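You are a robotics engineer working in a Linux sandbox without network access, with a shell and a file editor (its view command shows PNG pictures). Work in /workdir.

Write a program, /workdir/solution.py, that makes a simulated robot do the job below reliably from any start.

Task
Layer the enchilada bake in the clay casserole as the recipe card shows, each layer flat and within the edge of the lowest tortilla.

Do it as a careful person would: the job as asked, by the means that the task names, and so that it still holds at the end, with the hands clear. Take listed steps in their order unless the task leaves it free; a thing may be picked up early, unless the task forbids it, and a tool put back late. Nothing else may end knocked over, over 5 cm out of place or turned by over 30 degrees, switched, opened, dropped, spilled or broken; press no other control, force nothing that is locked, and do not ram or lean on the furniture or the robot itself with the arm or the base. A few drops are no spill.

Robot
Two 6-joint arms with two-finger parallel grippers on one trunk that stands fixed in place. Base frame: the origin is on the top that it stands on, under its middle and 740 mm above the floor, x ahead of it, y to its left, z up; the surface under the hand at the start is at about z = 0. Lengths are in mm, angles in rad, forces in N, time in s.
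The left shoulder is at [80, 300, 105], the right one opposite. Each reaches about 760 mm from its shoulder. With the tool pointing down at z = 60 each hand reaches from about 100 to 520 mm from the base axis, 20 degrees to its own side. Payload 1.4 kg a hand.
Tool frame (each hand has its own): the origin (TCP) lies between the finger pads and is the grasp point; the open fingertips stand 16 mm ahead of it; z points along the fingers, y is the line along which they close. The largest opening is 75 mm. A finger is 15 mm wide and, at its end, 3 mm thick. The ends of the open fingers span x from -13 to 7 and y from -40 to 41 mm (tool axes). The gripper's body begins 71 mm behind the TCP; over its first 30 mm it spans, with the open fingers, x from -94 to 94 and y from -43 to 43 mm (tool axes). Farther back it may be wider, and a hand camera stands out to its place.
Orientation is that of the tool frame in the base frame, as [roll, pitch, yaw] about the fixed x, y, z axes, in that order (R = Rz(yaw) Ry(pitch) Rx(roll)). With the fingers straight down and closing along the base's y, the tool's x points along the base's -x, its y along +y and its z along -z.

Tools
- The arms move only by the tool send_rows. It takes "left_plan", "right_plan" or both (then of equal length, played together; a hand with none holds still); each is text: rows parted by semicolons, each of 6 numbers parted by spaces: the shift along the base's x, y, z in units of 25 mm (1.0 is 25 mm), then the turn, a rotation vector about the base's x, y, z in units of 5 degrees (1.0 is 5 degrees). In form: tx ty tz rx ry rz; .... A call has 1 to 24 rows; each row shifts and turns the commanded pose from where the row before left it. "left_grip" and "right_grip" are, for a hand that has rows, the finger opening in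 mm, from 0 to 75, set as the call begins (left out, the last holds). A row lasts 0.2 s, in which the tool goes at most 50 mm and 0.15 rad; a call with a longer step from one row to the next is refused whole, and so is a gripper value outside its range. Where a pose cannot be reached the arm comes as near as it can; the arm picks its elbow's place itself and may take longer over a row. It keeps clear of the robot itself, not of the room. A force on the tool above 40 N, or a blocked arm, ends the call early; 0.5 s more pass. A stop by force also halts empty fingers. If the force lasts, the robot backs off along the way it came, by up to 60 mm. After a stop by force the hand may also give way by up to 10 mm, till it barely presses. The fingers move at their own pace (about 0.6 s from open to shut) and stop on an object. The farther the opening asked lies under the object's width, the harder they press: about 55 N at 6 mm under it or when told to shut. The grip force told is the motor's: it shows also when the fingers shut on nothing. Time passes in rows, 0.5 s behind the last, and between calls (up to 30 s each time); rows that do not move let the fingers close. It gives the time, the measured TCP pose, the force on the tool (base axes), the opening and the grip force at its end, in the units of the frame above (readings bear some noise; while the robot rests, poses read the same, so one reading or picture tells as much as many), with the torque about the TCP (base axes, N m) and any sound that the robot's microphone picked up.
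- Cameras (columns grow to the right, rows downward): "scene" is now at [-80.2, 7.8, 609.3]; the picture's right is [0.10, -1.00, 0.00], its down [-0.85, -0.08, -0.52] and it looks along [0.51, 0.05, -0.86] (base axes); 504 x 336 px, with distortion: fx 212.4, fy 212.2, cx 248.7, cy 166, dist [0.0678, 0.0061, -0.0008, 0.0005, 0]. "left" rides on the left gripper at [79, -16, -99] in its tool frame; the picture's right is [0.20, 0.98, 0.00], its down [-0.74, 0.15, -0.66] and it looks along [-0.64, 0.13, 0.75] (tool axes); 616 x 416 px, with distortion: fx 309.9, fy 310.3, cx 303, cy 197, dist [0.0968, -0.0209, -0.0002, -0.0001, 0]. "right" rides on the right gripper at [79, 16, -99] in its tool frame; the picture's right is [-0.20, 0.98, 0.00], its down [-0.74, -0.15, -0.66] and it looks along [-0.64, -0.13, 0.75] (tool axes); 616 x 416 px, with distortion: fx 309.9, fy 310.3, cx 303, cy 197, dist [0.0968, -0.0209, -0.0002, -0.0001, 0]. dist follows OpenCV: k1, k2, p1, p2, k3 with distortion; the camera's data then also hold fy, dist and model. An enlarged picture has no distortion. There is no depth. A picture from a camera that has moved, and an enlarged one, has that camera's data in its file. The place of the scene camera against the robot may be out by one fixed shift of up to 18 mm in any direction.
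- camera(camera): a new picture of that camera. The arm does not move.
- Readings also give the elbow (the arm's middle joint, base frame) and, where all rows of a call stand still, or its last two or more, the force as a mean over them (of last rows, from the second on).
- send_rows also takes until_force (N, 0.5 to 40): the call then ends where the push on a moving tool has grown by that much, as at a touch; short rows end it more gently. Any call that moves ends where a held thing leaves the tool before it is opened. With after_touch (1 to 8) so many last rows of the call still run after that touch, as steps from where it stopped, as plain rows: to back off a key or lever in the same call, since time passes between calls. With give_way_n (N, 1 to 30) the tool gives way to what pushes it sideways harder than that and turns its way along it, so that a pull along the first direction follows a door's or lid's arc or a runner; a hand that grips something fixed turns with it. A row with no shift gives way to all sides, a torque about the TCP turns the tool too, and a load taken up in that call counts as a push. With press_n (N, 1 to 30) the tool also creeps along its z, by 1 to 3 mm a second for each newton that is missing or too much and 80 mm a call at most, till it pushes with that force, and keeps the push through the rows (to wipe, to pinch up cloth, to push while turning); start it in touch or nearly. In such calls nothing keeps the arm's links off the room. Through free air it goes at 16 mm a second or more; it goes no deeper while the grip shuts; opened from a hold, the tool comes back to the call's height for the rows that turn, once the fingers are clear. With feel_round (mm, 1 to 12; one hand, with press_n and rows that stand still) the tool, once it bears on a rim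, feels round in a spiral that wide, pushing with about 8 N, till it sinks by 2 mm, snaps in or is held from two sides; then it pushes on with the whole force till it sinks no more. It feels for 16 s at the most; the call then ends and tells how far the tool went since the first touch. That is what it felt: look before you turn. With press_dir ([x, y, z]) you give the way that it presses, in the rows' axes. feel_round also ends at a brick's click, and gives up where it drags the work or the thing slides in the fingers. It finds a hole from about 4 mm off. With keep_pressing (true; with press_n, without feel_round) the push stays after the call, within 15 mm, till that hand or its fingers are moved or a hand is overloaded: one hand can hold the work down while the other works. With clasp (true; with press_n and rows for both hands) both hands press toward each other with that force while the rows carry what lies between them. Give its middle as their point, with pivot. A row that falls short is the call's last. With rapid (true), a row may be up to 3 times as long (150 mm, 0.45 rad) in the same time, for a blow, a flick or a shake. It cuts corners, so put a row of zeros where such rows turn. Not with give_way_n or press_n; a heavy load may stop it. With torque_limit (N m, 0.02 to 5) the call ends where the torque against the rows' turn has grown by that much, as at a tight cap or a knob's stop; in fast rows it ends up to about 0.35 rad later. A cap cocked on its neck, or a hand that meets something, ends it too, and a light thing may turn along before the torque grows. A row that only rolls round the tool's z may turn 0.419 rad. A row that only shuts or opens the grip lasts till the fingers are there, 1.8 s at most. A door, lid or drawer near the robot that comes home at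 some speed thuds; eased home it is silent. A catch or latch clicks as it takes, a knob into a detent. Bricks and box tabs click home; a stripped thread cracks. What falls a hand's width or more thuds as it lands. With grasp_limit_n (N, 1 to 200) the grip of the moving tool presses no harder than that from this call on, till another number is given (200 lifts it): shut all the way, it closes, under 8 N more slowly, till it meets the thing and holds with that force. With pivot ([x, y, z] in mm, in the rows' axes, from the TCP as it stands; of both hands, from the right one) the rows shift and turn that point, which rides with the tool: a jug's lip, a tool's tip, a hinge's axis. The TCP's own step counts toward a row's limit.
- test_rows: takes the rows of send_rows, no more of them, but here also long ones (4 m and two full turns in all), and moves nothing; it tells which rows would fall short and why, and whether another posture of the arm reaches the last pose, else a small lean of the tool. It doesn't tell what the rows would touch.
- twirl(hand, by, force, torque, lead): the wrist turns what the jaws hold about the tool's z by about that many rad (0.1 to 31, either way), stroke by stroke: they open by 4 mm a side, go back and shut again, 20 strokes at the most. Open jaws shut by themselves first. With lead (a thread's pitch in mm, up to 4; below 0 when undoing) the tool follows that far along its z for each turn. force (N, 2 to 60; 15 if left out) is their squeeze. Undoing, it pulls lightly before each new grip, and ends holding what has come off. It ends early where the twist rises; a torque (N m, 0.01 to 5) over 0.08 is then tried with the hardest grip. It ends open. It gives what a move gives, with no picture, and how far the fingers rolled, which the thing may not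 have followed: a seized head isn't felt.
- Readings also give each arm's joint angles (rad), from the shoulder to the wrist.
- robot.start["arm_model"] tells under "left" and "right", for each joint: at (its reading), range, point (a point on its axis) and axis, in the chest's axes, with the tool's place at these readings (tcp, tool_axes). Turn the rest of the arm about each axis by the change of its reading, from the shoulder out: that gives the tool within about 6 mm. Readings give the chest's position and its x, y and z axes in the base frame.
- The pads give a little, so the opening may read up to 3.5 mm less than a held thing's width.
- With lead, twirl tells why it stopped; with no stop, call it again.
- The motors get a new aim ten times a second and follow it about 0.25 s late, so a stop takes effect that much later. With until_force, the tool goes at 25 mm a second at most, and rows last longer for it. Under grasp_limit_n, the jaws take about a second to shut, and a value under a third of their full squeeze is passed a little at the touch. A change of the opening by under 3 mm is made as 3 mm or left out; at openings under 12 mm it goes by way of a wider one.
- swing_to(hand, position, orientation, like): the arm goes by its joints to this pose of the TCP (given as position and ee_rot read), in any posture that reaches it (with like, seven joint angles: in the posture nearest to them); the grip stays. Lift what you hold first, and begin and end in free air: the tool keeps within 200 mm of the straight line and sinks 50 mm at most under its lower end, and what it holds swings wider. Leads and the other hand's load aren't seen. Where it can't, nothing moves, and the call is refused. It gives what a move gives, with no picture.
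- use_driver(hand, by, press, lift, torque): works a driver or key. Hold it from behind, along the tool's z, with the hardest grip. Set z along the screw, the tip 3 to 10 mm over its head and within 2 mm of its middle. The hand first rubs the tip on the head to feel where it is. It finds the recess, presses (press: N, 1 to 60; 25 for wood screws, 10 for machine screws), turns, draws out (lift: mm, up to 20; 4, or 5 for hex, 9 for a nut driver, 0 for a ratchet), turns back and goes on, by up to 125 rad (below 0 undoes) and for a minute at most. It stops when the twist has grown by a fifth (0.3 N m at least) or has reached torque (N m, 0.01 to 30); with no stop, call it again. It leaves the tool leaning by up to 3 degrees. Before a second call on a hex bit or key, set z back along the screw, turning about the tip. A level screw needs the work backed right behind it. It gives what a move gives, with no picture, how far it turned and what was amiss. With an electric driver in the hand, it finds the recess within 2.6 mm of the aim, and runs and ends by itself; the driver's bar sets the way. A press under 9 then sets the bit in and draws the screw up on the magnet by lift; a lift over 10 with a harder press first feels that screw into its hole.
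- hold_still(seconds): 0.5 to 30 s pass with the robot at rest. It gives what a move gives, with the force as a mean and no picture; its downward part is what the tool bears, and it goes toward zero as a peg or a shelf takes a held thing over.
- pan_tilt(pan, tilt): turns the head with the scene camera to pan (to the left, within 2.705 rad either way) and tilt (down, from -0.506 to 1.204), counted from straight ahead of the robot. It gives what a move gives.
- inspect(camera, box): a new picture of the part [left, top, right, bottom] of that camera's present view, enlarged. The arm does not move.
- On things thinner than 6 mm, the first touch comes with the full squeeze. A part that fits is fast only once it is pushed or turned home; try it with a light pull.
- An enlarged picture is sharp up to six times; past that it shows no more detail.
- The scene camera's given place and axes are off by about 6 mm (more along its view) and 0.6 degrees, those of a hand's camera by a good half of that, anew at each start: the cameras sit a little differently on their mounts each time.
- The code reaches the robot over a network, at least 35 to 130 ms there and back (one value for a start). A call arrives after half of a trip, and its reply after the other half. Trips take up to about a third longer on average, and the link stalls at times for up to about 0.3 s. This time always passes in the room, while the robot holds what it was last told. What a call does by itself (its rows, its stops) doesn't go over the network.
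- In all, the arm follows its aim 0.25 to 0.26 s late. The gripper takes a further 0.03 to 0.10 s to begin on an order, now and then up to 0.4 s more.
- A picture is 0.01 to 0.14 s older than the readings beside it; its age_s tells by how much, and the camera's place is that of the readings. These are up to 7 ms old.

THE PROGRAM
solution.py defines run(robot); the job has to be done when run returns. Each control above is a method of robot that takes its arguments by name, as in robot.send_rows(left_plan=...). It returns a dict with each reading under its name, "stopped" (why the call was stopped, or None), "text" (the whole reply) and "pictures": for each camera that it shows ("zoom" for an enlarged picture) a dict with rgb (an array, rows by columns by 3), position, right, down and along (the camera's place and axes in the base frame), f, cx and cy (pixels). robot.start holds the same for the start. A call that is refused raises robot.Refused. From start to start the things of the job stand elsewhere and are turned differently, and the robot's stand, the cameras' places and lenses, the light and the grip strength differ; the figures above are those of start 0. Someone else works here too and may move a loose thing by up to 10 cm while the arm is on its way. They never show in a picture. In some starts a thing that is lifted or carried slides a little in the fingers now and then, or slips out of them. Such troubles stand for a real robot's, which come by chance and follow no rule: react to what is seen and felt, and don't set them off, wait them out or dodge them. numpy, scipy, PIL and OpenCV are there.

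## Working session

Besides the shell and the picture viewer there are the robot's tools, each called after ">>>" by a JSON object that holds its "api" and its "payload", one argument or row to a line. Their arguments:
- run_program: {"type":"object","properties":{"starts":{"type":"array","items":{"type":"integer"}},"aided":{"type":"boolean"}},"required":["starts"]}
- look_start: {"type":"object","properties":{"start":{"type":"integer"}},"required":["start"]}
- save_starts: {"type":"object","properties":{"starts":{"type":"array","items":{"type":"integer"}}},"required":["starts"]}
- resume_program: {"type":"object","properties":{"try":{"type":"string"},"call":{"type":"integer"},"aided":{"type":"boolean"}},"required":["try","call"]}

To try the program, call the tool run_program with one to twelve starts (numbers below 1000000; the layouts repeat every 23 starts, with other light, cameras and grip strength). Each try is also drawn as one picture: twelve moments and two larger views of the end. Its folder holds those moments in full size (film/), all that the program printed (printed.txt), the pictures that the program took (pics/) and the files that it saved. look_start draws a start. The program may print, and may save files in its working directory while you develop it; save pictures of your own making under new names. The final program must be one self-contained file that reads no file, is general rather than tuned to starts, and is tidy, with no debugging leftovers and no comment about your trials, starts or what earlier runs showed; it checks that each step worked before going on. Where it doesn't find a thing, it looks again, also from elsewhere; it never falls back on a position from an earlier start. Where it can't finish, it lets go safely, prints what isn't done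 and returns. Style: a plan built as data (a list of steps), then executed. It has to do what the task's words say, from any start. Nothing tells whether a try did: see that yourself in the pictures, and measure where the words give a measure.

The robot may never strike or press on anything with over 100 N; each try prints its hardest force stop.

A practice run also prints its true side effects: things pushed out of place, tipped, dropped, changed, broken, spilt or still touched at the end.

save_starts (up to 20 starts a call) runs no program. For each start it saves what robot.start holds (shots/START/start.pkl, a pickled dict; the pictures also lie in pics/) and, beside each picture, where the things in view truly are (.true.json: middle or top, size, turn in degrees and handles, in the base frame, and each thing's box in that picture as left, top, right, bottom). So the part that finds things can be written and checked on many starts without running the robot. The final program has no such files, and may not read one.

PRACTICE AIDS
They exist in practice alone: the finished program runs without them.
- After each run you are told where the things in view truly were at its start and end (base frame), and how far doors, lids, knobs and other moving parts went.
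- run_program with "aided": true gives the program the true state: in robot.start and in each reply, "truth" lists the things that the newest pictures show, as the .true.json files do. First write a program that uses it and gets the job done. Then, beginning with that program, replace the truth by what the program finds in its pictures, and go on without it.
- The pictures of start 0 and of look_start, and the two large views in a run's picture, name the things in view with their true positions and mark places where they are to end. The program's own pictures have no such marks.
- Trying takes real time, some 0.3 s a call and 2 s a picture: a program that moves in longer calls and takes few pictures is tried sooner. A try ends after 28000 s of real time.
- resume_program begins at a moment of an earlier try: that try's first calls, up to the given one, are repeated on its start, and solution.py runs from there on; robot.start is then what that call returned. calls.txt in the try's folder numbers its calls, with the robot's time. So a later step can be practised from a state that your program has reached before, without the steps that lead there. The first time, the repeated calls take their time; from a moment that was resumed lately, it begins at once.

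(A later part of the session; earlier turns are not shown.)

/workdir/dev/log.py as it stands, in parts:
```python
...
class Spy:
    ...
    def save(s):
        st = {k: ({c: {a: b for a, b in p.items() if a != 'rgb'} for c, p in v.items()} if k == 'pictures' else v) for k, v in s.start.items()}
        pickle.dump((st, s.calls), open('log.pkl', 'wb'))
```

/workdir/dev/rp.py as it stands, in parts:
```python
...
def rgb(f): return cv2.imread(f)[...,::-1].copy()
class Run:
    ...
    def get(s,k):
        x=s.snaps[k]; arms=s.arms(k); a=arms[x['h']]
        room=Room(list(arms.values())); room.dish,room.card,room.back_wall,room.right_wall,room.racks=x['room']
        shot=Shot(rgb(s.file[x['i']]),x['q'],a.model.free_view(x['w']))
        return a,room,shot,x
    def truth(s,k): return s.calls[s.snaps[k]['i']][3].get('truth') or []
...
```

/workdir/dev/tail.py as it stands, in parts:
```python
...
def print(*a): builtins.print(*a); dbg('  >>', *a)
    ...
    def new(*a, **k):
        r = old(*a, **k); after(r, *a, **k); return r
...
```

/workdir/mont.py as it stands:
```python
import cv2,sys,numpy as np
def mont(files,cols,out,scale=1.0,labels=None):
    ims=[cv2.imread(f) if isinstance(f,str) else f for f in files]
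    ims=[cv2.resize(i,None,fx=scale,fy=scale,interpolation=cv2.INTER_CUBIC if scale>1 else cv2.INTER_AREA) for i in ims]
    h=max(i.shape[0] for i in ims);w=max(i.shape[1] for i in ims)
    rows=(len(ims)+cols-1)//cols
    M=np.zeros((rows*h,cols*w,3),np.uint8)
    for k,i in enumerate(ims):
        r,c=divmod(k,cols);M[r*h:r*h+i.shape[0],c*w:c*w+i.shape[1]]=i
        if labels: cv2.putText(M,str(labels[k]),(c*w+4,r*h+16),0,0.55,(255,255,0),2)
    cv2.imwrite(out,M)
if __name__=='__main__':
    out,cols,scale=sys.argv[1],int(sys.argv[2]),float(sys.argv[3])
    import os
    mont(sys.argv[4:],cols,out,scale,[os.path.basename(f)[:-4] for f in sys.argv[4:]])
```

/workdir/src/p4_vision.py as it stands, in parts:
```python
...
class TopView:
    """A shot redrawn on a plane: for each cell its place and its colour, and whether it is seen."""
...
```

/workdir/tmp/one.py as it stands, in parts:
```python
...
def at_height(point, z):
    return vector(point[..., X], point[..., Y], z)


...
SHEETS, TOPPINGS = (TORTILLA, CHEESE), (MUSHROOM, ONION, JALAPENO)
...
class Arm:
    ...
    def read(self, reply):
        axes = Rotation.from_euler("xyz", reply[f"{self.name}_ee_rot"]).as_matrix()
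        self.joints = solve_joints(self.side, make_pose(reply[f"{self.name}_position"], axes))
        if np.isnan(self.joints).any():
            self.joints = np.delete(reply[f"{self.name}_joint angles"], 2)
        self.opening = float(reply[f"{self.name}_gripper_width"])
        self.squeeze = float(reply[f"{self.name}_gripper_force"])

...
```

>>> {"api": "run_program", "payload": {
  "starts": [0,1,5,12,6,15,22,16,17,20],
  "aided": true
}}

```text
start 0: the program ran to its end; ended at 851 s after 494 calls; force stops 0; side effects: none; picture: runs/026_start0/film.png
truly, at the start (base frame, mm): sauced tortilla middle [258.0, 362.0, 19.0], its own corners [[303.0, 310.0, 18.0], [311.0, 406.0, 19.0], [214.0, 415.0, 19.0], [206.0, 317.0, 19.0]], 100% lying open; sauced tortilla middle [273.0, 527.0, 19.0], its own corners [[338.0, 505.0, 19.0], [295.0, 592.0, 19.0], [207.0, 550.0, 19.0], [250.0, 461.0, 19.0]], 100% lying open; sauced tortilla middle [413.0, 432.0, 19.0], its own corners [[481.0, 447.0, 19.0], [399.0, 499.0, 19.0], [347.0, 418.0, 19.0], [428.0, 364.0, 19.0]], 100% lying open; cheese slice middle [282.0, -118.0, 19.0], its own corners [[313.0, -165.0, 19.0], [328.0, -87.0, 19.0], [251.0, -72.0, 19.0], [235.0, -150.0, 19.0]], 100% lying open; cheese slice middle [256.0, -248.0, 19.0], its own corners [[303.0, -278.0, 19.0], [285.0, -201.0, 19.0], [208.0, -218.0, 19.0], [225.0, -296.0, 19.0]], 100% lying open; cheese slice middle [230.0, -377.0, 19.0], its own corners [[286.0, -385.0, 19.0], [238.0, -323.0, 19.0], [175.0, -369.0, 19.0], [221.0, -433.0, 19.0]], 100% lying open; mushroom slice middle [544.0, -336.0, 13.0], turned 103.0 degrees; mushroom slice middle [414.0, -219.0, 13.0], turned -90.0 degrees; mushroom slice middle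 [414.0, -299.0, 13.0], turned -83.0 degrees; onion slice middle [511.0, -141.0, 13.0], turned -139.0 degrees; onion slice middle [596.0, -124.0, 5.0], turned 88.0 degrees; onion slice middle [498.0, -63.0, 5.0], turned -70.0 degrees; jalapeno ring middle [436.0, -59.0, 5.0], turned 172.0 degrees; jalapeno ring middle [622.0, -341.0, 5.0], turned 172.0 degrees; jalapeno ring middle [487.0, -208.0, 13.0], turned -179.0 degrees; clay casserole middle [352.0, 129.0, 22.0], turned -96.0 degrees
truly, at the end (base frame, mm): sauced tortilla middle [348.0, 124.0, 8.0], its own corners [[337.0, 192.0, 8.0], [280.0, 113.0, 8.0], [358.0, 56.0, 8.0], [416.0, 135.0, 8.0]], 100% lying open; sauced tortilla middle [348.0, 119.0, 19.0], its own corners [[389.0, 67.0, 10.0], [402.0, 160.0, 14.0], [306.0, 174.0, 20.0], [293.0, 77.0, 16.0]], 100% lying open; sauced tortilla middle [345.0, 121.0, 32.0], its own corners [[415.0, 111.0, 34.0], [354.0, 187.0, 28.0], [279.0, 130.0, 28.0], [335.0, 54.0, 24.0]], 100% lying open; cheese slice middle [347.0, 117.0, 37.0], its own corners [[310.0, 74.0, 39.0], [389.0, 82.0, 33.0], [383.0, 159.0, 37.0], [304.0, 154.0, 39.0]], 100% lying open; jalapeno ring middle [377.0, 122.0, 45.0], turned -166.0 degrees; jalapeno ring middle [337.0, 156.0, 44.0], turned -143.0 degrees; jalapeno ring middle [327.0, 94.0, 45.0], turned -132.0 degrees; clay casserole middle [352.0, 129.0, 22.0], turned -96.0 degrees; long slatted rack middle [256.0, -247.0, 9.0], turned -101.0 degrees; square slatted rack middle [340.0, 438.0, 9.0], turned -95.0 degrees; filling board middle [471.0, -219.0, 4.0], turned -90.0 degrees
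check layer 3: 2 of 3 showed on the stack
layer 9, jalapeno ring 3 of 3: the jalapeno ring has been moved
check layer 9: 2 of 3 showed on the stack
The bake is layered.

start 1: the program ran to its end; ended at 1703 s after 873 calls; force stops 0; side effects: none; picture: runs/026_start1/film.png
truly, at the start (base frame, mm): sauced tortilla middle [287.0, 246.0, 19.0], its own corners [[344.0, 208.0, 18.0], [325.0, 303.0, 19.0], [229.0, 284.0, 19.0], [249.0, 188.0, 19.0]], 100% lying open; sauced tortilla middle [253.0, 408.0, 19.0], its own corners [[322.0, 405.0, 19.0], [256.0, 476.0, 19.0], [184.0, 411.0, 19.0], [251.0, 338.0, 19.0]], 100% lying open; sauced tortilla middle [415.0, 357.0, 19.0], its own corners [[477.0, 390.0, 19.0], [382.0, 416.0, 19.0], [356.0, 324.0, 19.0], [449.0, 295.0, 19.0]], 100% lying open; cheese slice middle [222.0, -195.0, 19.0], its own corners [[259.0, -238.0, 19.0], [264.0, -159.0, 19.0], [185.0, -153.0, 19.0], [180.0, -232.0, 19.0]], 100% lying open; cheese slice middle [213.0, -327.0, 19.0], its own corners [[263.0, -351.0, 19.0], [236.0, -277.0, 19.0], [162.0, -303.0, 19.0], [188.0, -378.0, 19.0]], 100% lying open; cheese slice middle [203.0, -459.0, 19.0], its own corners [[260.0, -460.0, 19.0], [204.0, -403.0, 19.0], [148.0, -458.0, 19.0], [202.0, -515.0, 19.0]], 100% lying open; mushroom slice middle [490.0, -79.0, 5.0], turned 143.0 degrees; mushroom slice middle [406.0, -265.0, 13.0], turned -119.0 degrees; mushroom slice middle [527.0, -517.0, 5.0], turned 32.0 degrees; onion slice middle [444.0, -200.0, 13.0], turned 30.0 degrees; onion slice middle [634.0, -253.0, 5.0], turned 106.0 degrees; onion slice middle [410.0, -401.0, 13.0], turned -137.0 degrees; jalapeno ring middle [651.0, -343.0, 5.0], turned -22.0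 degrees; jalapeno ring middle [597.0, -478.0, 5.0], turned 107.0 degrees; jalapeno ring middle [563.0, -321.0, 11.0], turned 77.0 degrees; clay casserole middle [284.0, 20.0, 22.0], turned -93.0 degrees
truly, at the end (base frame, mm): sauced tortilla middle [287.0, 246.0, 19.0], its own corners [[344.0, 208.0, 18.0], [325.0, 303.0, 19.0], [229.0, 284.0, 19.0], [249.0, 188.0, 19.0]], 100% lying open; sauced tortilla middle [275.0, 16.0, 18.0], its own corners [[292.0, -49.0, 11.0], [339.0, 33.0, 14.0], [257.0, 82.0, 18.0], [209.0, -2.0, 13.0]], 100% lying open; cheese slice middle [274.0, 18.0, 23.0], its own corners [[304.0, -29.0, 22.0], [321.0, 47.0, 20.0], [245.0, 66.0, 24.0], [226.0, -12.0, 24.0]], 100% lying open; cheese slice middle [212.0, -327.0, 19.0], its own corners [[262.0, -351.0, 19.0], [236.0, -277.0, 19.0], [161.0, -303.0, 19.0], [188.0, -378.0, 19.0]], 100% lying open; onion slice middle [253.0, -10.0, 30.0], turned 145.0 degrees; clay casserole middle [284.0, 20.0, 22.0], turned -93.0 degrees; long slatted rack middle [212.0, -327.0, 9.0], turned -94.0 degrees; square slatted rack middle [343.0, 342.0, 9.0], turned -78.0 degrees; filling board middle [471.0, -318.0, 4.0], turned -90.0 degrees
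check layer 3: 2 of 3 showed on the stack
check layer 6: no onion slice is to be seen
check layer 6: no onion slice is to be seen
check layer 6: no onion slice is to be seen
check layer 6: no onion slice is to be seen

start 5: the program ran to its end; ended at 1469 s after 821 calls; force stops 0; side effects: none; picture: runs/026_start5/film.png
truly, at the start (base frame, mm): sauced tortilla middle [233.0, 364.0, 19.0], its own corners [[275.0, 310.0, 18.0], [288.0, 407.0, 19.0], [191.0, 419.0, 19.0], [179.0, 322.0, 19.0]], 100% lying open; sauced tortilla middle [254.0, 529.0, 19.0], its own corners [[318.0, 504.0, 19.0], [279.0, 593.0, 19.0], [189.0, 554.0, 19.0], [229.0, 464.0, 19.0]], 100% lying open; sauced tortilla middle [391.0, 428.0, 19.0], its own corners [[459.0, 440.0, 19.0], [379.0, 495.0, 19.0], [324.0, 417.0, 19.0], [402.0, 359.0, 19.0]], 100% lying open; cheese slice middle [223.0, -76.0, 19.0], its own corners [[267.0, -109.0, 19.0], [256.0, -31.0, 19.0], [178.0, -42.0, 19.0], [189.0, -121.0, 19.0]], 100% lying open; cheese slice middle [241.0, -207.0, 19.0], its own corners [[295.0, -219.0, 19.0], [253.0, -153.0, 19.0], [186.0, -194.0, 19.0], [228.0, -262.0, 19.0]], 100% lying open; cheese slice middle [260.0, -337.0, 19.0], its own corners [[315.0, -326.0, 19.0], [249.0, -283.0, 19.0], [205.0, -348.0, 19.0], [270.0, -393.0, 19.0]], 100% lying open; mushroom slice middle [456.0, -140.0, 13.0], turned 132.0 degrees; mushroom slice middle [541.0, -303.0, 13.0], turned 151.0 degrees; mushroom slice middle [621.0, -233.0, 5.0], turned 110.0 degrees; onion slice middle [397.0, -317.0, 13.0], turned 38.0 degrees; onion slice middle [391.0, -48.0, 5.0], turned -44.0 degrees; onion slice middle [488.0, -414.0, 5.0], turned -14.0 degrees; jalapeno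 ring middle [495.0, -15.0, 5.0], turned -86.0 degrees; jalapeno ring middle [480.0, -68.0, 5.0], turned -84.0 degrees; jalapeno ring middle [454.0, -341.0, 13.0], turned -58.0 degrees; clay casserole middle [298.0, 135.0, 22.0], turned -95.0 degrees
truly, at the end (base frame, mm): sauced tortilla middle [293.0, 119.0, 34.0], its own corners [[343.0, 73.0, 28.0], [339.0, 168.0, 31.0], [242.0, 166.0, 34.0], [246.0, 68.0, 33.0]], 100% lying open; sauced tortilla middle [297.0, 123.0, 18.0], its own corners [[288.0, 54.0, 17.0], [363.0, 114.0, 13.0], [306.0, 189.0, 12.0], [230.0, 132.0, 13.0]], 100% lying open; cheese slice middle [293.0, 120.0, 38.0], its own corners [[265.0, 71.0, 42.0], [340.0, 92.0, 36.0], [320.0, 167.0, 36.0], [244.0, 148.0, 38.0]], 100% lying open; jalapeno ring middle [273.0, 151.0, 45.0], turned -25.0 degrees; jalapeno ring middle [372.0, 135.0, 21.0], turned -105.0 degrees; jalapeno ring middle [281.0, 92.0, 43.0], turned 91.0 degrees; clay casserole middle [296.0, 121.0, 22.0], turned -88.0 degrees; square slatted rack middle [318.0, 438.0, 9.0], turned -97.0 degrees; long slatted rack middle [241.0, -207.0, 9.0], turned -82.0 degrees; filling board middle [471.0, -219.0, 4.0], turned -90.0 degrees
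check layer 3: 2 of 3 showed on the stack
layer 6, onion slice 2 of 3: the fingers missed the onion slice
check layer 9: the fingers missed the jalapeno ring
check layer 9: the fingers missed the jalapeno ring
check layer 9: no jalapeno ring is to be seen
check layer 9: the jalapeno ring is not where it was
check layer 9: the jalapeno ring has slipped from the fingers
check layer 9: stopped in row 4 (left hand): the held thing left the tool; the commanded pose is now the measured one
check layer 9: no jalapeno ring is to be seen
check layer 9: the jalapeno ring has slipped from the fingers
Not done: check layer 9

start 12: the program ran to its end; ended at 1604 s after 909 calls; force stops 0; side effects: none; picture: runs/026_start12/film.png
truly, at the start (base frame, mm): sauced tortilla middle [296.0, 286.0, 19.0], its own corners [[344.0, 237.0, 18.0], [346.0, 334.0, 19.0], [249.0, 337.0, 19.0], [246.0, 239.0, 19.0]], 100% lying open; sauced tortilla middle [300.0, 452.0, 19.0], its own corners [[367.0, 434.0, 19.0], [319.0, 518.0, 19.0], [234.0, 471.0, 19.0], [282.0, 385.0, 19.0]], 100% lying open; sauced tortilla middle [446.0, 366.0, 19.0], its own corners [[514.0, 384.0, 19.0], [428.0, 431.0, 19.0], [381.0, 347.0, 19.0], [465.0, 298.0, 19.0]], 100% lying open; cheese slice middle [266.0, -189.0, 19.0], its own corners [[308.0, -226.0, 19.0], [303.0, -147.0, 19.0], [224.0, -152.0, 19.0], [229.0, -232.0, 19.0]], 100% lying open; cheese slice middle [275.0, -321.0, 19.0], its own corners [[329.0, -337.0, 19.0], [292.0, -268.0, 19.0], [221.0, -305.0, 19.0], [259.0, -375.0, 19.0]], 100% lying open; cheese slice middle [284.0, -453.0, 19.0], its own corners [[341.0, -446.0, 19.0], [278.0, -398.0, 19.0], [230.0, -459.0, 19.0], [291.0, -509.0, 19.0]], 100%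 lying open; mushroom slice middle [602.0, -250.0, 5.0], turned -134.0 degrees; mushroom slice middle [505.0, -528.0, 5.0], turned 131.0 degrees; mushroom slice middle [407.0, -513.0, 5.0], turned -78.0 degrees; onion slice middle [475.0, -99.0, 5.0], turned 175.0 degrees; onion slice middle [387.0, -188.0, 10.0], turned -88.0 degrees; onion slice middle [433.0, -411.0, 13.0], turned 174.0 degrees; jalapeno ring middle [453.0, 82.0, 5.0], turned -26.0 degrees; jalapeno ring middle [477.0, -253.0, 13.0], turned -107.0 degrees; jalapeno ring middle [649.0, -344.0, 5.0], turned 61.0 degrees; clay casserole middle [302.0, 25.0, 22.0], turned -90.0 degrees
truly, at the end (base frame, mm): sauced tortilla middle [301.0, 15.0, 33.0], its own corners [[323.0, -41.0, 19.0], [364.0, 40.0, 36.0], [275.0, 79.0, 36.0], [237.0, -11.0, 30.0]], 100% lying open; cheese slice middle [304.0, 23.0, 38.0], its own corners [[358.0, 32.0, 40.0], [295.0, 77.0, 39.0], [248.0, 14.0, 37.0], [312.0, -33.0, 38.0]], 100% lying open; jalapeno ring middle [282.0, -5.0, 45.0], turned -63.0 degrees; clay casserole middle [306.0, 23.0, 22.0], turned -92.0 degrees; long slatted rack middle [276.0, -321.0, 9.0], turned -86.0 degrees; square slatted rack middle [375.0, 368.0, 9.0], turned -92.0 degrees; filling board middle [471.0, -319.0, 4.0], turned -90.0 degrees
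check layer 3: 2 of 3 showed on the stack
layer 6, onion slice 1 of 3: the onion slice has been moved
check layer 9: no jalapeno ring is to be seen
check layer 9: no jalapeno ring is to be seen
check layer 9: the fingers missed the jalapeno ring
check layer 9: the fingers missed the jalapeno ring
check layer 9: the fingers missed the jalapeno ring
check layer 9: the jalapeno ring is not where it was
check layer 9: the jalapeno ring has slipped from the fingers
check layer 9: no jalapeno ring is to be seen
Not done: check layer 9

start 6: the program ran to its end; ended at 726 s after 429 calls; force stops 0; side effects: none; picture: runs/026_start6/film.png
truly, at the start (base frame, mm): sauced tortilla middle [272.0, 386.0, 19.0], its own corners [[323.0, 340.0, 18.0], [317.0, 437.0, 19.0], [219.0, 431.0, 19.0], [226.0, 334.0, 19.0]], 100% lying open; sauced tortilla middle [261.0, 551.0, 19.0], its own corners [[328.0, 539.0, 19.0], [273.0, 618.0, 19.0], [192.0, 564.0, 19.0], [248.0, 483.0, 19.0]], 100% lying open; sauced tortilla middle [414.0, 478.0, 19.0], its own corners [[479.0, 503.0, 19.0], [390.0, 542.0, 19.0], [350.0, 454.0, 19.0], [439.0, 413.0, 19.0]], 100% lying open; cheese slice middle [219.0, -84.0, 19.0], its own corners [[265.0, -116.0, 19.0], [251.0, -38.0, 19.0], [173.0, -51.0, 19.0], [187.0, -130.0, 19.0]], 100% lying open; cheese slice middle [242.0, -214.0, 19.0], its own corners [[297.0, -224.0, 19.0], [252.0, -159.0, 19.0], [187.0, -203.0, 19.0], [231.0, -269.0, 19.0]], 100% lying open; cheese slice middle [265.0, -344.0, 19.0], its own corners [[320.0, -331.0, 19.0], [252.0, -290.0, 19.0], [211.0, -356.0, 19.0], [278.0, -399.0, 19.0]], 100% lying open; mushroom slice middle [407.0, -307.0, 13.0], turned -113.0 degrees; mushroom slice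 middle [400.0, -77.0, 5.0], turned -130.0 degrees; mushroom slice middle [517.0, -404.0, 5.0], turned -180.0 degrees; onion slice middle [621.0, -225.0, 5.0], turned 169.0 degrees; onion slice middle [431.0, -211.0, 13.0], turned -7.0 degrees; onion slice middle [540.0, -144.0, 13.0], turned 98.0 degrees; jalapeno ring middle [586.0, -404.0, 5.0], turned -101.0 degrees; clay casserole middle [292.0, 139.0, 22.0], turned -86.0 degrees; filling board middle [472.0, -227.0, 4.0], turned -90.0 degrees; long slatted rack middle [242.0, -214.0, 9.0], turned -80.0 degrees
truly, at the end (base frame, mm): sauced tortilla middle [287.0, 131.0, 8.0], its own corners [[282.0, 199.0, 8.0], [219.0, 126.0, 8.0], [292.0, 62.0, 8.0], [356.0, 136.0, 8.0]], 100% lying open; sauced tortilla middle [281.0, 133.0, 19.0], its own corners [[230.0, 89.0, 14.0], [324.0, 82.0, 14.0], [334.0, 177.0, 19.0], [237.0, 186.0, 18.0]], 100% lying open; sauced tortilla middle [285.0, 128.0, 32.0], its own corners [[337.0, 89.0, 18.0], [327.0, 179.0, 27.0], [233.0, 171.0, 32.0], [242.0, 74.0, 30.0]], 100% lying open; cheese slice middle [292.0, 128.0, 37.0], its own corners [[252.0, 89.0, 40.0], [330.0, 89.0, 31.0], [332.0, 167.0, 36.0], [252.0, 168.0, 38.0]], 100% lying open; cheese slice middle [287.0, 135.0, 24.0], its own corners [[231.0, 125.0, 24.0], [296.0, 81.0, 23.0], [341.0, 144.0, 24.0], [277.0, 191.0, 23.0]], 100% lying open; jalapeno ring middle [268.0, 160.0, 45.0], turned -32.0 degrees; jalapeno ring middle [320.0, 134.0, 45.0], turned 56.0 degrees; jalapeno ring middle [271.0, 103.0, 45.0], turned 141.0 degrees; clay casserole middle [292.0, 139.0, 22.0], turned -86.0 degrees; square slatted rack middle [342.0, 473.0, 9.0], turned -87.0 degrees; long slatted rack middle [243.0, -219.0,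 9.0], turned -80.0 degrees; filling board middle [472.0, -227.0, 4.0], turned -90.0 degrees
The bake is layered.

start 15: the program ran to its end; ended at 804 s after 469 calls; force stops 0; side effects: none; picture: runs/026_start15/film.png
truly, at the start (base frame, mm): sauced tortilla middle [291.0, 350.0, 19.0], its own corners [[344.0, 307.0, 18.0], [333.0, 404.0, 19.0], [236.0, 393.0, 19.0], [248.0, 296.0, 19.0]], 100% lying open; sauced tortilla middle [271.0, 515.0, 19.0], its own corners [[339.0, 506.0, 19.0], [280.0, 582.0, 19.0], [203.0, 524.0, 19.0], [262.0, 446.0, 19.0]], 100% lying open; sauced tortilla middle [428.0, 449.0, 19.0], its own corners [[492.0, 478.0, 19.0], [401.0, 512.0, 19.0], [366.0, 422.0, 19.0], [456.0, 385.0, 19.0]], 100% lying open; cheese slice middle [273.0, -87.0, 19.0], its own corners [[310.0, -129.0, 19.0], [315.0, -50.0, 19.0], [236.0, -45.0, 19.0], [231.0, -125.0, 19.0]], 100% lying open; cheese slice middle [266.0, -219.0, 19.0], its own corners [[317.0, -242.0, 19.0], [289.0, -169.0, 19.0], [215.0, -196.0, 19.0], [243.0, -271.0, 19.0]], 100% lying open; cheese slice middle [259.0, -351.0, 19.0], its own corners [[315.0, -351.0, 19.0], [259.0, -296.0, 19.0], [203.0, -351.0, 19.0], [258.0, -408.0, 19.0]], 100% lying open; mushroom slice middle [478.0, 160.0, 5.0], turned -42.0 degrees; mushroom slice middle [474.0, -118.0, 10.0], turned -20.0 degrees; mushroom slice middle [678.0, -298.0, 5.0], turned 70.0 degrees; onion slice middle [439.0, -330.0, 13.0], turned 7.0 degrees; onion slice middle [633.0, -234.0, 5.0], turned 89.0 degrees; onion slice middle [450.0, -384.0, 9.0], turned 123.0 degrees; jalapeno ring middle [437.0, -212.0, 13.0], turned 97.0 degrees; jalapeno ring middle [541.0, -277.0, 13.0], turned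 12.0 degrees; clay casserole middle [325.0, 127.0, 22.0], turned -93.0 degrees; filling board middle [471.0, -247.0, 4.0], turned -89.0 degrees
truly, at the end (base frame, mm): sauced tortilla middle [325.0, 121.0, 8.0], its own corners [[325.0, 52.0, 8.0], [394.0, 120.0, 8.0], [325.0, 190.0, 8.0], [257.0, 121.0, 9.0]], 100% lying open; sauced tortilla middle [328.0, 121.0, 19.0], its own corners [[374.0, 73.0, 11.0], [377.0, 166.0, 13.0], [280.0, 172.0, 22.0], [277.0, 74.0, 18.0]], 100% lying open; sauced tortilla middle [325.0, 120.0, 33.0], its own corners [[391.0, 98.0, 34.0], [346.0, 183.0, 32.0], [261.0, 141.0, 29.0], [303.0, 54.0, 27.0]], 100% lying open; cheese slice middle [324.0, 122.0, 24.0], its own corners [[292.0, 77.0, 24.0], [369.0, 90.0, 23.0], [357.0, 168.0, 21.0], [278.0, 155.0, 23.0]], 100% lying open; cheese slice middle [327.0, 125.0, 38.0], its own corners [[293.0, 79.0, 39.0], [371.0, 92.0, 38.0], [359.0, 169.0, 35.0], [281.0, 158.0, 38.0]], 100% lying open; jalapeno ring middle [309.0, 95.0, 45.0], turned 142.0 degrees; jalapeno ring middle [309.0, 151.0, 45.0], turned 72.0 degrees; jalapeno ring middle [356.0, 118.0, 45.0], turned 70.0 degrees; clay casserole middle [325.0, 127.0, 22.0], turned -93.0 degrees; square slatted rack middle [355.0, 441.0, 9.0], turned -83.0 degrees; long slatted rack middle [265.0, -219.0, 9.0], turned -93.0 degrees; filling board middle [471.0, -247.0, 4.0], turned -88.0 degrees
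The bake is layered.

start 22: the program ran to its end; ended at 799 s after 476 calls; force stops 0; side effects: none; picture: runs/026_start22/film.png
truly, at the start (base frame, mm): sauced tortilla middle [243.0, 331.0, 19.0], its own corners [[295.0, 287.0, 18.0], [288.0, 383.0, 19.0], [191.0, 377.0, 19.0], [198.0, 279.0, 19.0]], 100% lying open; sauced tortilla middle [231.0, 497.0, 19.0], its own corners [[299.0, 485.0, 19.0], [243.0, 564.0, 19.0], [163.0, 509.0, 19.0], [219.0, 428.0, 19.0]], 100% lying open; sauced tortilla middle [385.0, 425.0, 19.0], its own corners [[450.0, 450.0, 19.0], [360.0, 488.0, 19.0], [322.0, 400.0, 19.0], [410.0, 360.0, 19.0]], 100% lying open; cheese slice middle [255.0, -78.0, 19.0], its own corners [[288.0, -124.0, 19.0], [300.0, -46.0, 19.0], [222.0, -33.0, 19.0], [210.0, -111.0, 19.0]], 100% lying open; cheese slice middle [234.0, -209.0, 19.0], its own corners [[282.0, -237.0, 19.0], [262.0, -161.0, 19.0], [186.0, -181.0, 19.0], [206.0, -258.0, 19.0]], 100% lying open; cheese slice middle [213.0, -339.0, 19.0], its own corners [[270.0, -345.0, 19.0], [219.0, -284.0, 19.0], [159.0, -333.0, 19.0], [207.0, -396.0, 19.0]], 100% lying open; mushroom slice middle [529.0, -398.0, 5.0], turned -121.0 degrees; mushroom slice middle [401.0, -321.0, 13.0], turned 30.0 degrees; mushroom slice middle [447.0, 57.0, 5.0], turned -92.0 degrees; onion slice middle [480.0, -176.0, 13.0], turned 49.0 degrees; onion slice middle [637.0, -159.0, 5.0], turned -179.0 degrees; onion slice middle [408.0, -113.0, 13.0], turned -101.0 degrees; jalapeno ring middle [461.0, -285.0, 13.0], turned -124.0 degrees; jalapeno ring middle [525.0, -279.0, 13.0], turned -113.0 degrees; jalapeno ring middle [636.0, -245.0, 5.0], turned 33.0 degrees; clay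 casserole middle [295.0, 127.0, 22.0], turned -89.0 degrees
truly, at the end (base frame, mm): sauced tortilla middle [290.0, 122.0, 8.0], its own corners [[293.0, 191.0, 8.0], [222.0, 125.0, 8.0], [287.0, 53.0, 8.0], [359.0, 119.0, 8.0]], 100% lying open; sauced tortilla middle [297.0, 129.0, 31.0], its own corners [[338.0, 80.0, 19.0], [348.0, 169.0, 20.0], [254.0, 183.0, 34.0], [244.0, 86.0, 32.0]], 100% lying open; sauced tortilla middle [288.0, 126.0, 18.0], its own corners [[324.0, 68.0, 12.0], [344.0, 162.0, 13.0], [251.0, 182.0, 20.0], [231.0, 88.0, 12.0]], 100% lying open; cheese slice middle [288.0, 122.0, 37.0], its own corners [[255.0, 76.0, 39.0], [333.0, 90.0, 35.0], [320.0, 167.0, 37.0], [242.0, 155.0, 36.0]], 100% lying open; jalapeno ring middle [274.0, 97.0, 45.0], turned -64.0 degrees; jalapeno ring middle [273.0, 155.0, 45.0], turned -46.0 degrees; jalapeno ring middle [324.0, 127.0, 45.0], turned 70.0 degrees; clay casserole middle [295.0, 127.0, 22.0], turned -89.0 degrees; square slatted rack middle [313.0, 420.0, 9.0], turned -86.0 degrees; long slatted rack middle [235.0, -208.0, 9.0], turned -99.0 degrees; filling board middle [472.0, -220.0, 4.0], turned -90.0 degrees
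layer 9, jalapeno ring 3 of 3: the fingers missed the jalapeno ring
The bake is layered.

start 16: the program ran to its end; ended at 815 s after 464 calls; force stops 0; side effects: none; picture: runs/026_start16/film.png
truly, at the start (base frame, mm): sauced tortilla middle [274.0, 371.0, 19.0], its own corners [[331.0, 332.0, 18.0], [314.0, 428.0, 19.0], [218.0, 411.0, 19.0], [235.0, 315.0, 19.0]], 100% lying open; sauced tortilla middle [245.0, 535.0, 19.0], its own corners [[314.0, 530.0, 19.0], [250.0, 603.0, 19.0], [176.0, 540.0, 19.0], [241.0, 465.0, 19.0]], 100% lying open; sauced tortilla middle [406.0, 479.0, 19.0], its own corners [[468.0, 511.0, 19.0], [375.0, 539.0, 19.0], [345.0, 448.0, 19.0], [437.0, 417.0, 19.0]], 100% lying open; cheese slice middle [208.0, -84.0, 19.0], its own corners [[256.0, -112.0, 19.0], [236.0, -36.0, 19.0], [159.0, -56.0, 19.0], [180.0, -133.0, 19.0]], 100% lying open; cheese slice middle [242.0, -212.0, 19.0], its own corners [[297.0, -218.0, 19.0], [248.0, -157.0, 19.0], [186.0, -206.0, 19.0], [236.0, -268.0, 19.0]], 100% lying open; cheese slice middle [276.0, -339.0, 19.0], its own corners [[330.0, -322.0, 19.0], [259.0, -287.0, 19.0], [223.0, -356.0, 19.0], [293.0, -393.0, 19.0]], 100% lying open; mushroom slice middle [496.0, -158.0, 13.0], turned 30.0 degrees; mushroom slice middle [534.0, -398.0, 5.0], turned 23.0 degrees; mushroom slice middle [682.0, -184.0, 5.0], turned 61.0 degrees; onion slice middle [568.0, -161.0, 9.0], turned -121.0 degrees; onion slice middle [618.0, -336.0, 5.0], turned 143.0 degrees; onion slice middle [502.0, -15.0, 5.0], turned 133.0 degrees; jalapeno ring middle [433.0, -393.0, 5.0], turned -159.0 degrees; jalapeno ring middle [430.0, -41.0, 5.0], turned -66.0 degrees; jalapeno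 ring middle [395.0, -197.0, 13.0], turned 17.0 degrees; clay casserole middle [359.0, 134.0, 22.0], turned -95.0 degrees
truly, at the end (base frame, mm): sauced tortilla middle [349.0, 124.0, 8.0], its own corners [[344.0, 56.0, 8.0], [418.0, 119.0, 8.0], [355.0, 193.0, 8.0], [281.0, 130.0, 9.0]], 100% lying open; sauced tortilla middle [346.0, 122.0, 19.0], its own corners [[333.0, 58.0, 11.0], [413.0, 110.0, 20.0], [358.0, 189.0, 19.0], [279.0, 134.0, 11.0]], 100% lying open; sauced tortilla middle [349.0, 122.0, 32.0], its own corners [[415.0, 107.0, 23.0], [363.0, 189.0, 33.0], [283.0, 137.0, 29.0], [335.0, 57.0, 22.0]], 100% lying open; cheese slice middle [353.0, 123.0, 37.0], its own corners [[314.0, 85.0, 40.0], [392.0, 83.0, 36.0], [394.0, 162.0, 35.0], [314.0, 163.0, 33.0]], 100% lying open; jalapeno ring middle [315.0, 126.0, 44.0], turned -89.0 degrees; jalapeno ring middle [365.0, 96.0, 45.0], turned 57.0 degrees; clay casserole middle [359.0, 134.0, 22.0], turned -95.0 degrees; square slatted rack middle [335.0, 466.0, 9.0], turned -80.0 degrees; long slatted rack middle [242.0, -212.0, 9.0], turned -75.0 degrees; filling board middle [472.0, -218.0, 4.0], turned -90.0 degrees
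The bake is layered.

start 17: the program ran to its end; ended at 1243 s after 660 calls; force stops 0; side effects: none; picture: runs/026_start17/film.png
truly, at the start (base frame, mm): sauced tortilla middle [262.0, 373.0, 19.0], its own corners [[316.0, 331.0, 18.0], [305.0, 427.0, 19.0], [208.0, 416.0, 19.0], [220.0, 319.0, 19.0]], 100% lying open; sauced tortilla middle [243.0, 538.0, 19.0], its own corners [[311.0, 529.0, 19.0], [252.0, 606.0, 19.0], [174.0, 547.0, 19.0], [234.0, 469.0, 19.0]], 100% lying open; sauced tortilla middle [400.0, 473.0, 19.0], its own corners [[464.0, 501.0, 19.0], [372.0, 535.0, 19.0], [337.0, 446.0, 19.0], [428.0, 409.0, 19.0]], 100% lying open; cheese slice middle [241.0, -110.0, 19.0], its own corners [[281.0, -148.0, 19.0], [280.0, -69.0, 19.0], [200.0, -71.0, 19.0], [202.0, -151.0, 19.0]], 100% lying open; cheese slice middle [244.0, -242.0, 19.0], its own corners [[297.0, -260.0, 19.0], [263.0, -190.0, 19.0], [191.0, -223.0, 19.0], [225.0, -295.0, 19.0]], 100% lying open; cheese slice middle [248.0, -374.0, 19.0], its own corners [[304.0, -369.0, 19.0], [243.0, -319.0, 19.0], [192.0, -378.0, 19.0], [252.0, -430.0, 19.0]], 100% lying open; mushroom slice middle [413.0, -97.0, 13.0], turned -73.0 degrees; mushroom slice middle [480.0, 51.0, 5.0], turned -179.0 degrees; mushroom slice middle [616.0, -194.0, 5.0], turned -161.0 degrees; onion slice middle [445.0, -316.0, 13.0], turned -109.0 degrees; onion slice middle [536.0, -207.0, 13.0], turned -42.0 degrees; onion slice middle [399.0, -297.0, 13.0], turned 80.0 degrees; jalapeno ring middle [497.0, -90.0, 10.0], turned -64.0 degrees; jalapeno ring middle [678.0, -330.0, 5.0], turned 63.0 degrees; jalapeno ring middle [523.0, -393.0, 5.0], turned 110.0 degrees; clay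 casserole middle [261.0, 132.0, 22.0], turned -98.0 degrees
truly, at the end (base frame, mm): sauced tortilla middle [261.0, 137.0, 8.0], its own corners [[250.0, 204.0, 9.0], [193.0, 127.0, 8.0], [271.0, 68.0, 8.0], [329.0, 147.0, 8.0]], 100% lying open; sauced tortilla middle [259.0, 131.0, 19.0], its own corners [[301.0, 80.0, 10.0], [311.0, 174.0, 18.0], [215.0, 184.0, 20.0], [206.0, 87.0, 12.0]], 100% lying open; sauced tortilla middle [261.0, 139.0, 32.0], its own corners [[324.0, 113.0, 26.0], [286.0, 202.0, 33.0], [199.0, 164.0, 27.0], [236.0, 76.0, 25.0]], 100% lying open; cheese slice middle [258.0, 135.0, 37.0], its own corners [[234.0, 85.0, 33.0], [308.0, 111.0, 37.0], [282.0, 185.0, 38.0], [207.0, 159.0, 32.0]], 100% lying open; jalapeno ring middle [276.0, 170.0, 44.0], turned -90.0 degrees; jalapeno ring middle [228.0, 140.0, 44.0], turned 139.0 degrees; jalapeno ring middle [279.0, 108.0, 45.0], turned 175.0 degrees; clay casserole middle [261.0, 132.0, 22.0], turned -98.0 degrees; square slatted rack middle [327.0, 464.0, 9.0], turned -83.0 degrees; long slatted rack middle [244.0, -241.0, 9.0], turned -89.0 degrees; filling board middle [472.0, -218.0, 4.0], turned -90.0 degrees
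layer 3, mushroom slice 3 of 3: no mushroom slice is to be seen
layer 3, mushroom slice 3 of 3: no mushroom slice is to be seen
The bake is layered.

start 20: the program ran to its end; ended at 754 s after 443 calls; force stops 0; side effects: none; picture: runs/026_start20/film.png
truly, at the start (base frame, mm): sauced tortilla middle [276.0, 353.0, 19.0], its own corners [[322.0, 302.0, 18.0], [328.0, 399.0, 19.0], [231.0, 406.0, 19.0], [224.0, 308.0, 19.0]], 100% lying open; sauced tortilla middle [287.0, 519.0, 19.0], its own corners [[353.0, 498.0, 19.0], [308.0, 584.0, 19.0], [221.0, 540.0, 19.0], [266.0, 453.0, 19.0]], 100% lying open; sauced tortilla middle [429.0, 426.0, 19.0], its own corners [[498.0, 442.0, 19.0], [414.0, 493.0, 19.0], [363.0, 411.0, 19.0], [445.0, 358.0, 19.0]], 100% lying open; cheese slice middle [251.0, -90.0, 19.0], its own corners [[288.0, -132.0, 19.0], [293.0, -54.0, 19.0], [214.0, -48.0, 19.0], [209.0, -128.0, 19.0]], 100% lying open; cheese slice middle [243.0, -222.0, 19.0], its own corners [[294.0, -245.0, 19.0], [266.0, -172.0, 19.0], [192.0, -199.0, 19.0], [220.0, -274.0, 19.0]], 100% lying open; cheese slice middle [235.0, -354.0, 19.0], its own corners [[292.0, -354.0, 19.0], [236.0, -299.0, 19.0], [180.0, -354.0, 19.0], [235.0, -411.0, 19.0]], 100% lying open; mushroom slice middle [406.0, -413.0, 5.0], turned -74.0 degrees; mushroom slice middle [491.0, -354.0, 9.0], turned 18.0 degrees; mushroom slice middle [420.0, -201.0, 13.0], turned 21.0 degrees; onion slice middle [553.0, -150.0, 13.0], turned -27.0 degrees; onion slice middle [653.0, -195.0, 5.0], turned -105.0 degrees; jalapeno ring middle [481.0, 49.0, 5.0], turned 60.0 degrees; jalapeno ring middle [484.0, -130.0, 13.0], turned 154.0 degrees; jalapeno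 ring middle [566.0, -401.0, 5.0], turned 110.0 degrees; clay casserole middle [310.0, 131.0, 22.0], turned -98.0 degrees; filling board middle [471.0, -219.0, 4.0], turned -90.0 degrees
truly, at the end (base frame, mm): sauced tortilla middle [310.0, 125.0, 19.0], its own corners [[355.0, 75.0, 11.0], [360.0, 169.0, 12.0], [264.0, 176.0, 21.0], [258.0, 78.0, 17.0]], 100% lying open; sauced tortilla middle [309.0, 129.0, 32.0], its own corners [[375.0, 112.0, 28.0], [325.0, 195.0, 29.0], [243.0, 146.0, 32.0], [293.0, 63.0, 24.0]], 100% lying open; cheese slice middle [307.0, 128.0, 37.0], its own corners [[273.0, 82.0, 36.0], [351.0, 95.0, 38.0], [339.0, 172.0, 37.0], [261.0, 161.0, 36.0]], 100% lying open; jalapeno ring middle [326.0, 157.0, 44.0], turned 41.0 degrees; jalapeno ring middle [326.0, 100.0, 45.0], turned -171.0 degrees; jalapeno ring middle [275.0, 129.0, 44.0], turned -179.0 degrees; clay casserole middle [310.0, 131.0, 22.0], turned -98.0 degrees; square slatted rack middle [356.0, 431.0, 9.0], turned -94.0 degrees; long slatted rack middle [243.0, -222.0, 9.0], turned -93.0 degrees; filling board middle [471.0, -219.0, 4.0], turned -90.0 degrees
The bake is layered.
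```

```bash
cd /workdir; cp -r src old/src_ctx11a; for s in 6 15 22 16 17 20; do echo "-- $s: $(grep 'setting off' runs/026_start$s/dbg.txt | awk '{printf $4" "}' | cut -c1-60)"; grep RESULT runs/026_start$s/dbg.txt | sed -n '6p' | cut -c1-170; done; grep -A5 "layer [147], tort" runs/026_start22/dbg.txt | grep -E "edge|held" | cut -c1-150; echo; grep -A14 "mushroom slice 3" runs/026_start17/dbg.txt | head -8 | cut -c1-170; python3 - <<'E'
exec(open('/workdir/dev/rp.py').read())
from PIL import Image,ImageDraw
tiles=[]
for s in (6,15,22,16,17,20):
    r=Run(f'026_start{s}')
    for L in (6,7):
        k=next(k for k,x in enumerate(r.snaps) if x['step']==f'check layer {L}')
        a,room,shot,x=r.get(k); v=TopView(a.model,shot,at_height(room.dish+x['off'],x['height']+(10 if L==6 else -3)),100,1,0.1)
        t=Image.fromarray(np.uint8(v.rgb[::-1,::-1])); ImageDraw.Draw(t).text((2,2),f'{s}/{L}'); tiles.append(t)
M=Image.new('RGB',(1206,402))
for i,t in enumerate(tiles): M.paste(t,(201*(i//2),201*(i%2)))
M.save('tmp/z1.png')
E
```

```text
-- 6: 4 16 20 4 14 7 20 10 8 1 23 4 38 82 16 42 24 39 
   RESULT dish [3,-1] off [-5.0,-8.3] h 35.0 [29,-5,31] tilt 0 [-24,22,31] tilt 0 [-19,-35,31] tilt 0
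-- 15: 4 2 10 7 35 7 14 8 10 16 2 1 77 49 17 69 3 27 
   RESULT dish [-4,-3] off [1.2,-6.3] h 35.0 [36,-5,31] tilt 0 [-15,-32,31] tilt 0 [-12,28,31] tilt 1
-- 22: 3 3 15 3 33 4 23 11 13 21 9 17 89 31 35 31 35 42 
   RESULT dish [2,-2] off [-4.2,-3.3] h 35.0 [-22,26,31] tilt 1 [-15,-32,31] tilt 0 [30,2,30] tilt 0
-- 16: 3 3 15 10 10 18 29 1 25 21 3 56 14 74 40 81 15 59 
   RESULT dish [-5,-1] off [-9.2,-10.1] h 35.0 [-42,-6,30] tilt 11 [12,20,30] tilt 3 [4,-40,30] tilt 3
-- 17: 3 3 3 3 3 8 5 1 7 0 0 38 31 83 23 2 62 28 
   RESULT dish [3,0] off [0.6,4.4] h 35.0 [-33,0,30] tilt 11 [13,33,30] tilt 1 [18,-24,30] tilt 1
-- 20: 1 25 17 0 6 16 2 44 4 2 4 13 5 65 49 11 65 19 
   RESULT dish [1,-1] off [-1.6,-2.9] h 35.0 [18,-28,31] tilt 5 [-34,0,30] tilt 5 [17,29,30] tilt 10
   edge left [245,329,19] hd 185 p 69 r 90 off [-49.7,3.0,-3.2] w 40 spare 5.6
   held [-55.2,5.4,9.0] tip [249,327,152] 1.6
   edge left [384,422,19] hd 5 p 57 r -90 off [-50.3,3.0,-1.0] w 35 spare 4.6
   held [-51.9,2.6,9.0] tip [374,426,155] 1.6
   edge left [232,494,19] hd 10 p 57 r -90 off [-49.0,12.0,-1.0] w 35 spare 4.2
   held [-52.6,14.1,9.0] tip [221,507,154] 1.6

== layer 3, mushroom slice 3 of 3 t 338 cpu 45
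  >> layer 3, mushroom slice 3 of 3: no mushroom slice is to be seen
   grip 14 -> 14.0 tip [306.6,-372.6,114.5] hd -129 p 72 0.0
  >> layer 3, mushroom slice 3 of 3: no mushroom slice is to be seen
   grip 14 -> 14.0 tip [593.8,375.9,123.7] hd 7 p 71 0.1
   card 0.54
   pinch right [413,-97,18] mu[0,0,0] tilt [-29,0] turn 162 hd 90 p 88 r 0 off [2.1,0.5,-7.4] w 54 clear [73]
   grip 0 -> 30.4 tip [412.5,-95.1,10.0] hd 92 p 88 3.5
```

View /workdir/tmp/z1.png

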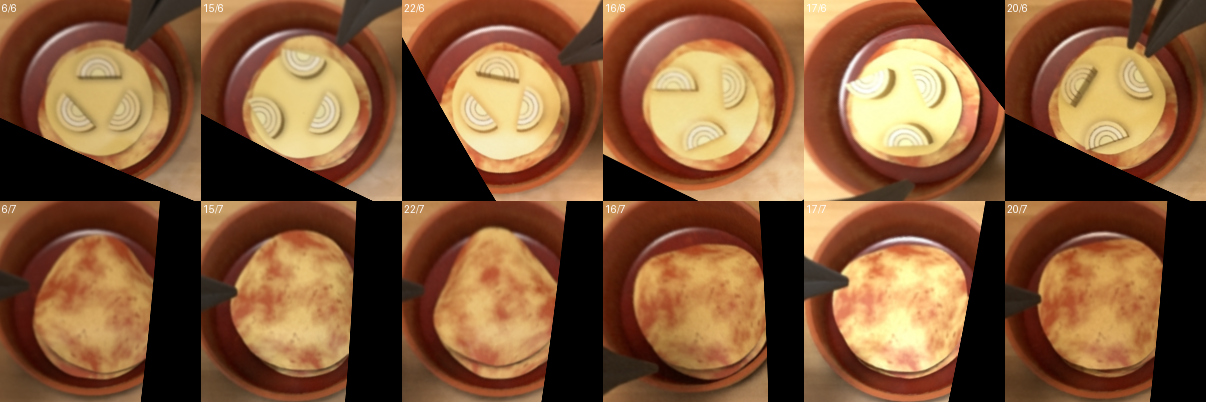

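```bash
cd /workdir && for s in 0 1 5 12; do echo "-- $s"; grep -E "FAULT|stray \[|>>" runs/026_start$s/dbg.txt | cut -c1-100 | sed 's/slice//;s/true //' | head -12; done; python3 - <<'E'
exec(open('/workdir/dev/rp.py').read())
from PIL import Image,ImageDraw
tiles=[]
for s,L in ((1,6),(5,9),(12,9)):
    r=Run(f'026_start{s}')
    for k in [k for k,x in enumerate(r.snaps) if x['step']==f'check layer {L}'][:6]:
        a,room,shot,x=r.get(k); v=TopView(a.model,shot,at_height(room.dish,x['height']),100,1,0.1)
        t=Image.fromarray(np.uint8(v.rgb[::-1,::-1])); ImageDraw.Draw(t).text((2,2),f'{s}/{x["i"]+1}'); tiles.append(t)
    print(s,[((t['centre']-at_height(room.dish+x['off'],0)).round().tolist(),t.get('tilt')) for t in r.truth(k-2) if TOPPINGS[L//3-1].name[:4] in t['name']])
M=Image.new('RGB',(1206,603))
for i,t in enumerate(tiles): M.paste(t,(201*(i%6),201*(i//6)))
M.save('tmp/z1.png')
E
```

```text
-- 0
   FAULT mushroom  1 64
   stray [-37,-49,19] score 0.52 tilt 5 tilt 3 mu[-2,-1,-2]
   stray [-37,-48,19] score 0.55 tilt 4 tilt 3 mu[-2,0,-2]
  >> check layer 3: 2 of 3 showed on the stack
   FAULT onion  2 52
  >> layer 9, jalapeno ring 3 of 3: the jalapeno ring has been moved
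   FAULT ring 3 57
   stray [-23,67,33] score 0.44 tilt 29 tilt 13 ja[1,10,-15]
  >> check layer 9: 2 of 3 showed on the stack
  >> The bake is layered.
-- 1
   FAULT mushroom  2 64
   stray [66,-2,19] score 0.49 tilt 5 tilt 9 mu[-4,-2,-1]
  >> check layer 3: 2 of 3 showed on the stack
   FAULT onion  3 53
  >> check layer 6: no onion  is to be seen
  >> check layer 6: no onion  is to be seen
  >> check layer 6: no onion  is to be seen
  >> check layer 6: no onion  is to be seen
-- 5
   FAULT mushroom  3 64
   stray [69,0,19] score 0.41 tilt 5 tilt 8 mu[2,-3,0]
   stray [68,0,19] score 0.5 tilt 4 tilt 8 mu[2,-4,0]
  >> check layer 3: 2 of 3 showed on the stack
   FAULT onion  1 52
  >> layer 6, onion  2 of 3: the fingers missed the onion slice
   FAULT ring 2 58
   stray [84,6,33] score 0.42 tilt 29 tilt 127 ja[4,1,7]
   stray [85,5,29] score 0.43 tilt 28 tilt 127 ja[5,-1,3]
  >> check layer 9: the fingers missed the jalapeno ring
   stray [84,3,33] score 0.45 tilt 29 tilt 127 ja[4,-2,7]
  >> check layer 9: the fingers missed the jalapeno ring
-- 12
   FAULT mushroom  1 64
   stray [-23,61,19] score 0.43 tilt 5 tilt 9 mu[5,6,-1]
   stray [-23,61,19] score 0.54 tilt 5 tilt 9 mu[5,6,-1]
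  >> check layer 3: 2 of 3 showed on the stack
  >> layer 6, onion  1 of 3: the onion slice has been moved
   FAULT onion  2 54
   FAULT ring 3 57
  >> check layer 9: no jalapeno ring is to be seen
  >> check layer 9: no jalapeno ring is to be seen
   stray [-35,77,33] score 0.42 tilt 29 tilt 90 ja[-1,8,7]
  >> check layer 9: the fingers missed the jalapeno ring
   stray [-32,78,33] score 0.47 tilt 29 tilt 90 ja[0,9,7]
1 [([38.0, 1.0, 31.0], 0), ([-14.0, -20.0, 30.0], 0), ([-28.0, 73.0, 18.0], 90)]
5 [([-16.0, 32.0, 45.0], 1), ([80.0, 5.0, 21.0], 127), ([-16.0, -27.0, 43.0], 8)]
12 [([-33.0, 76.0, 21.0], 90), ([-22.0, -25.0, 45.0], 0), ([30.0, 2.0, 43.0], 8)]
```

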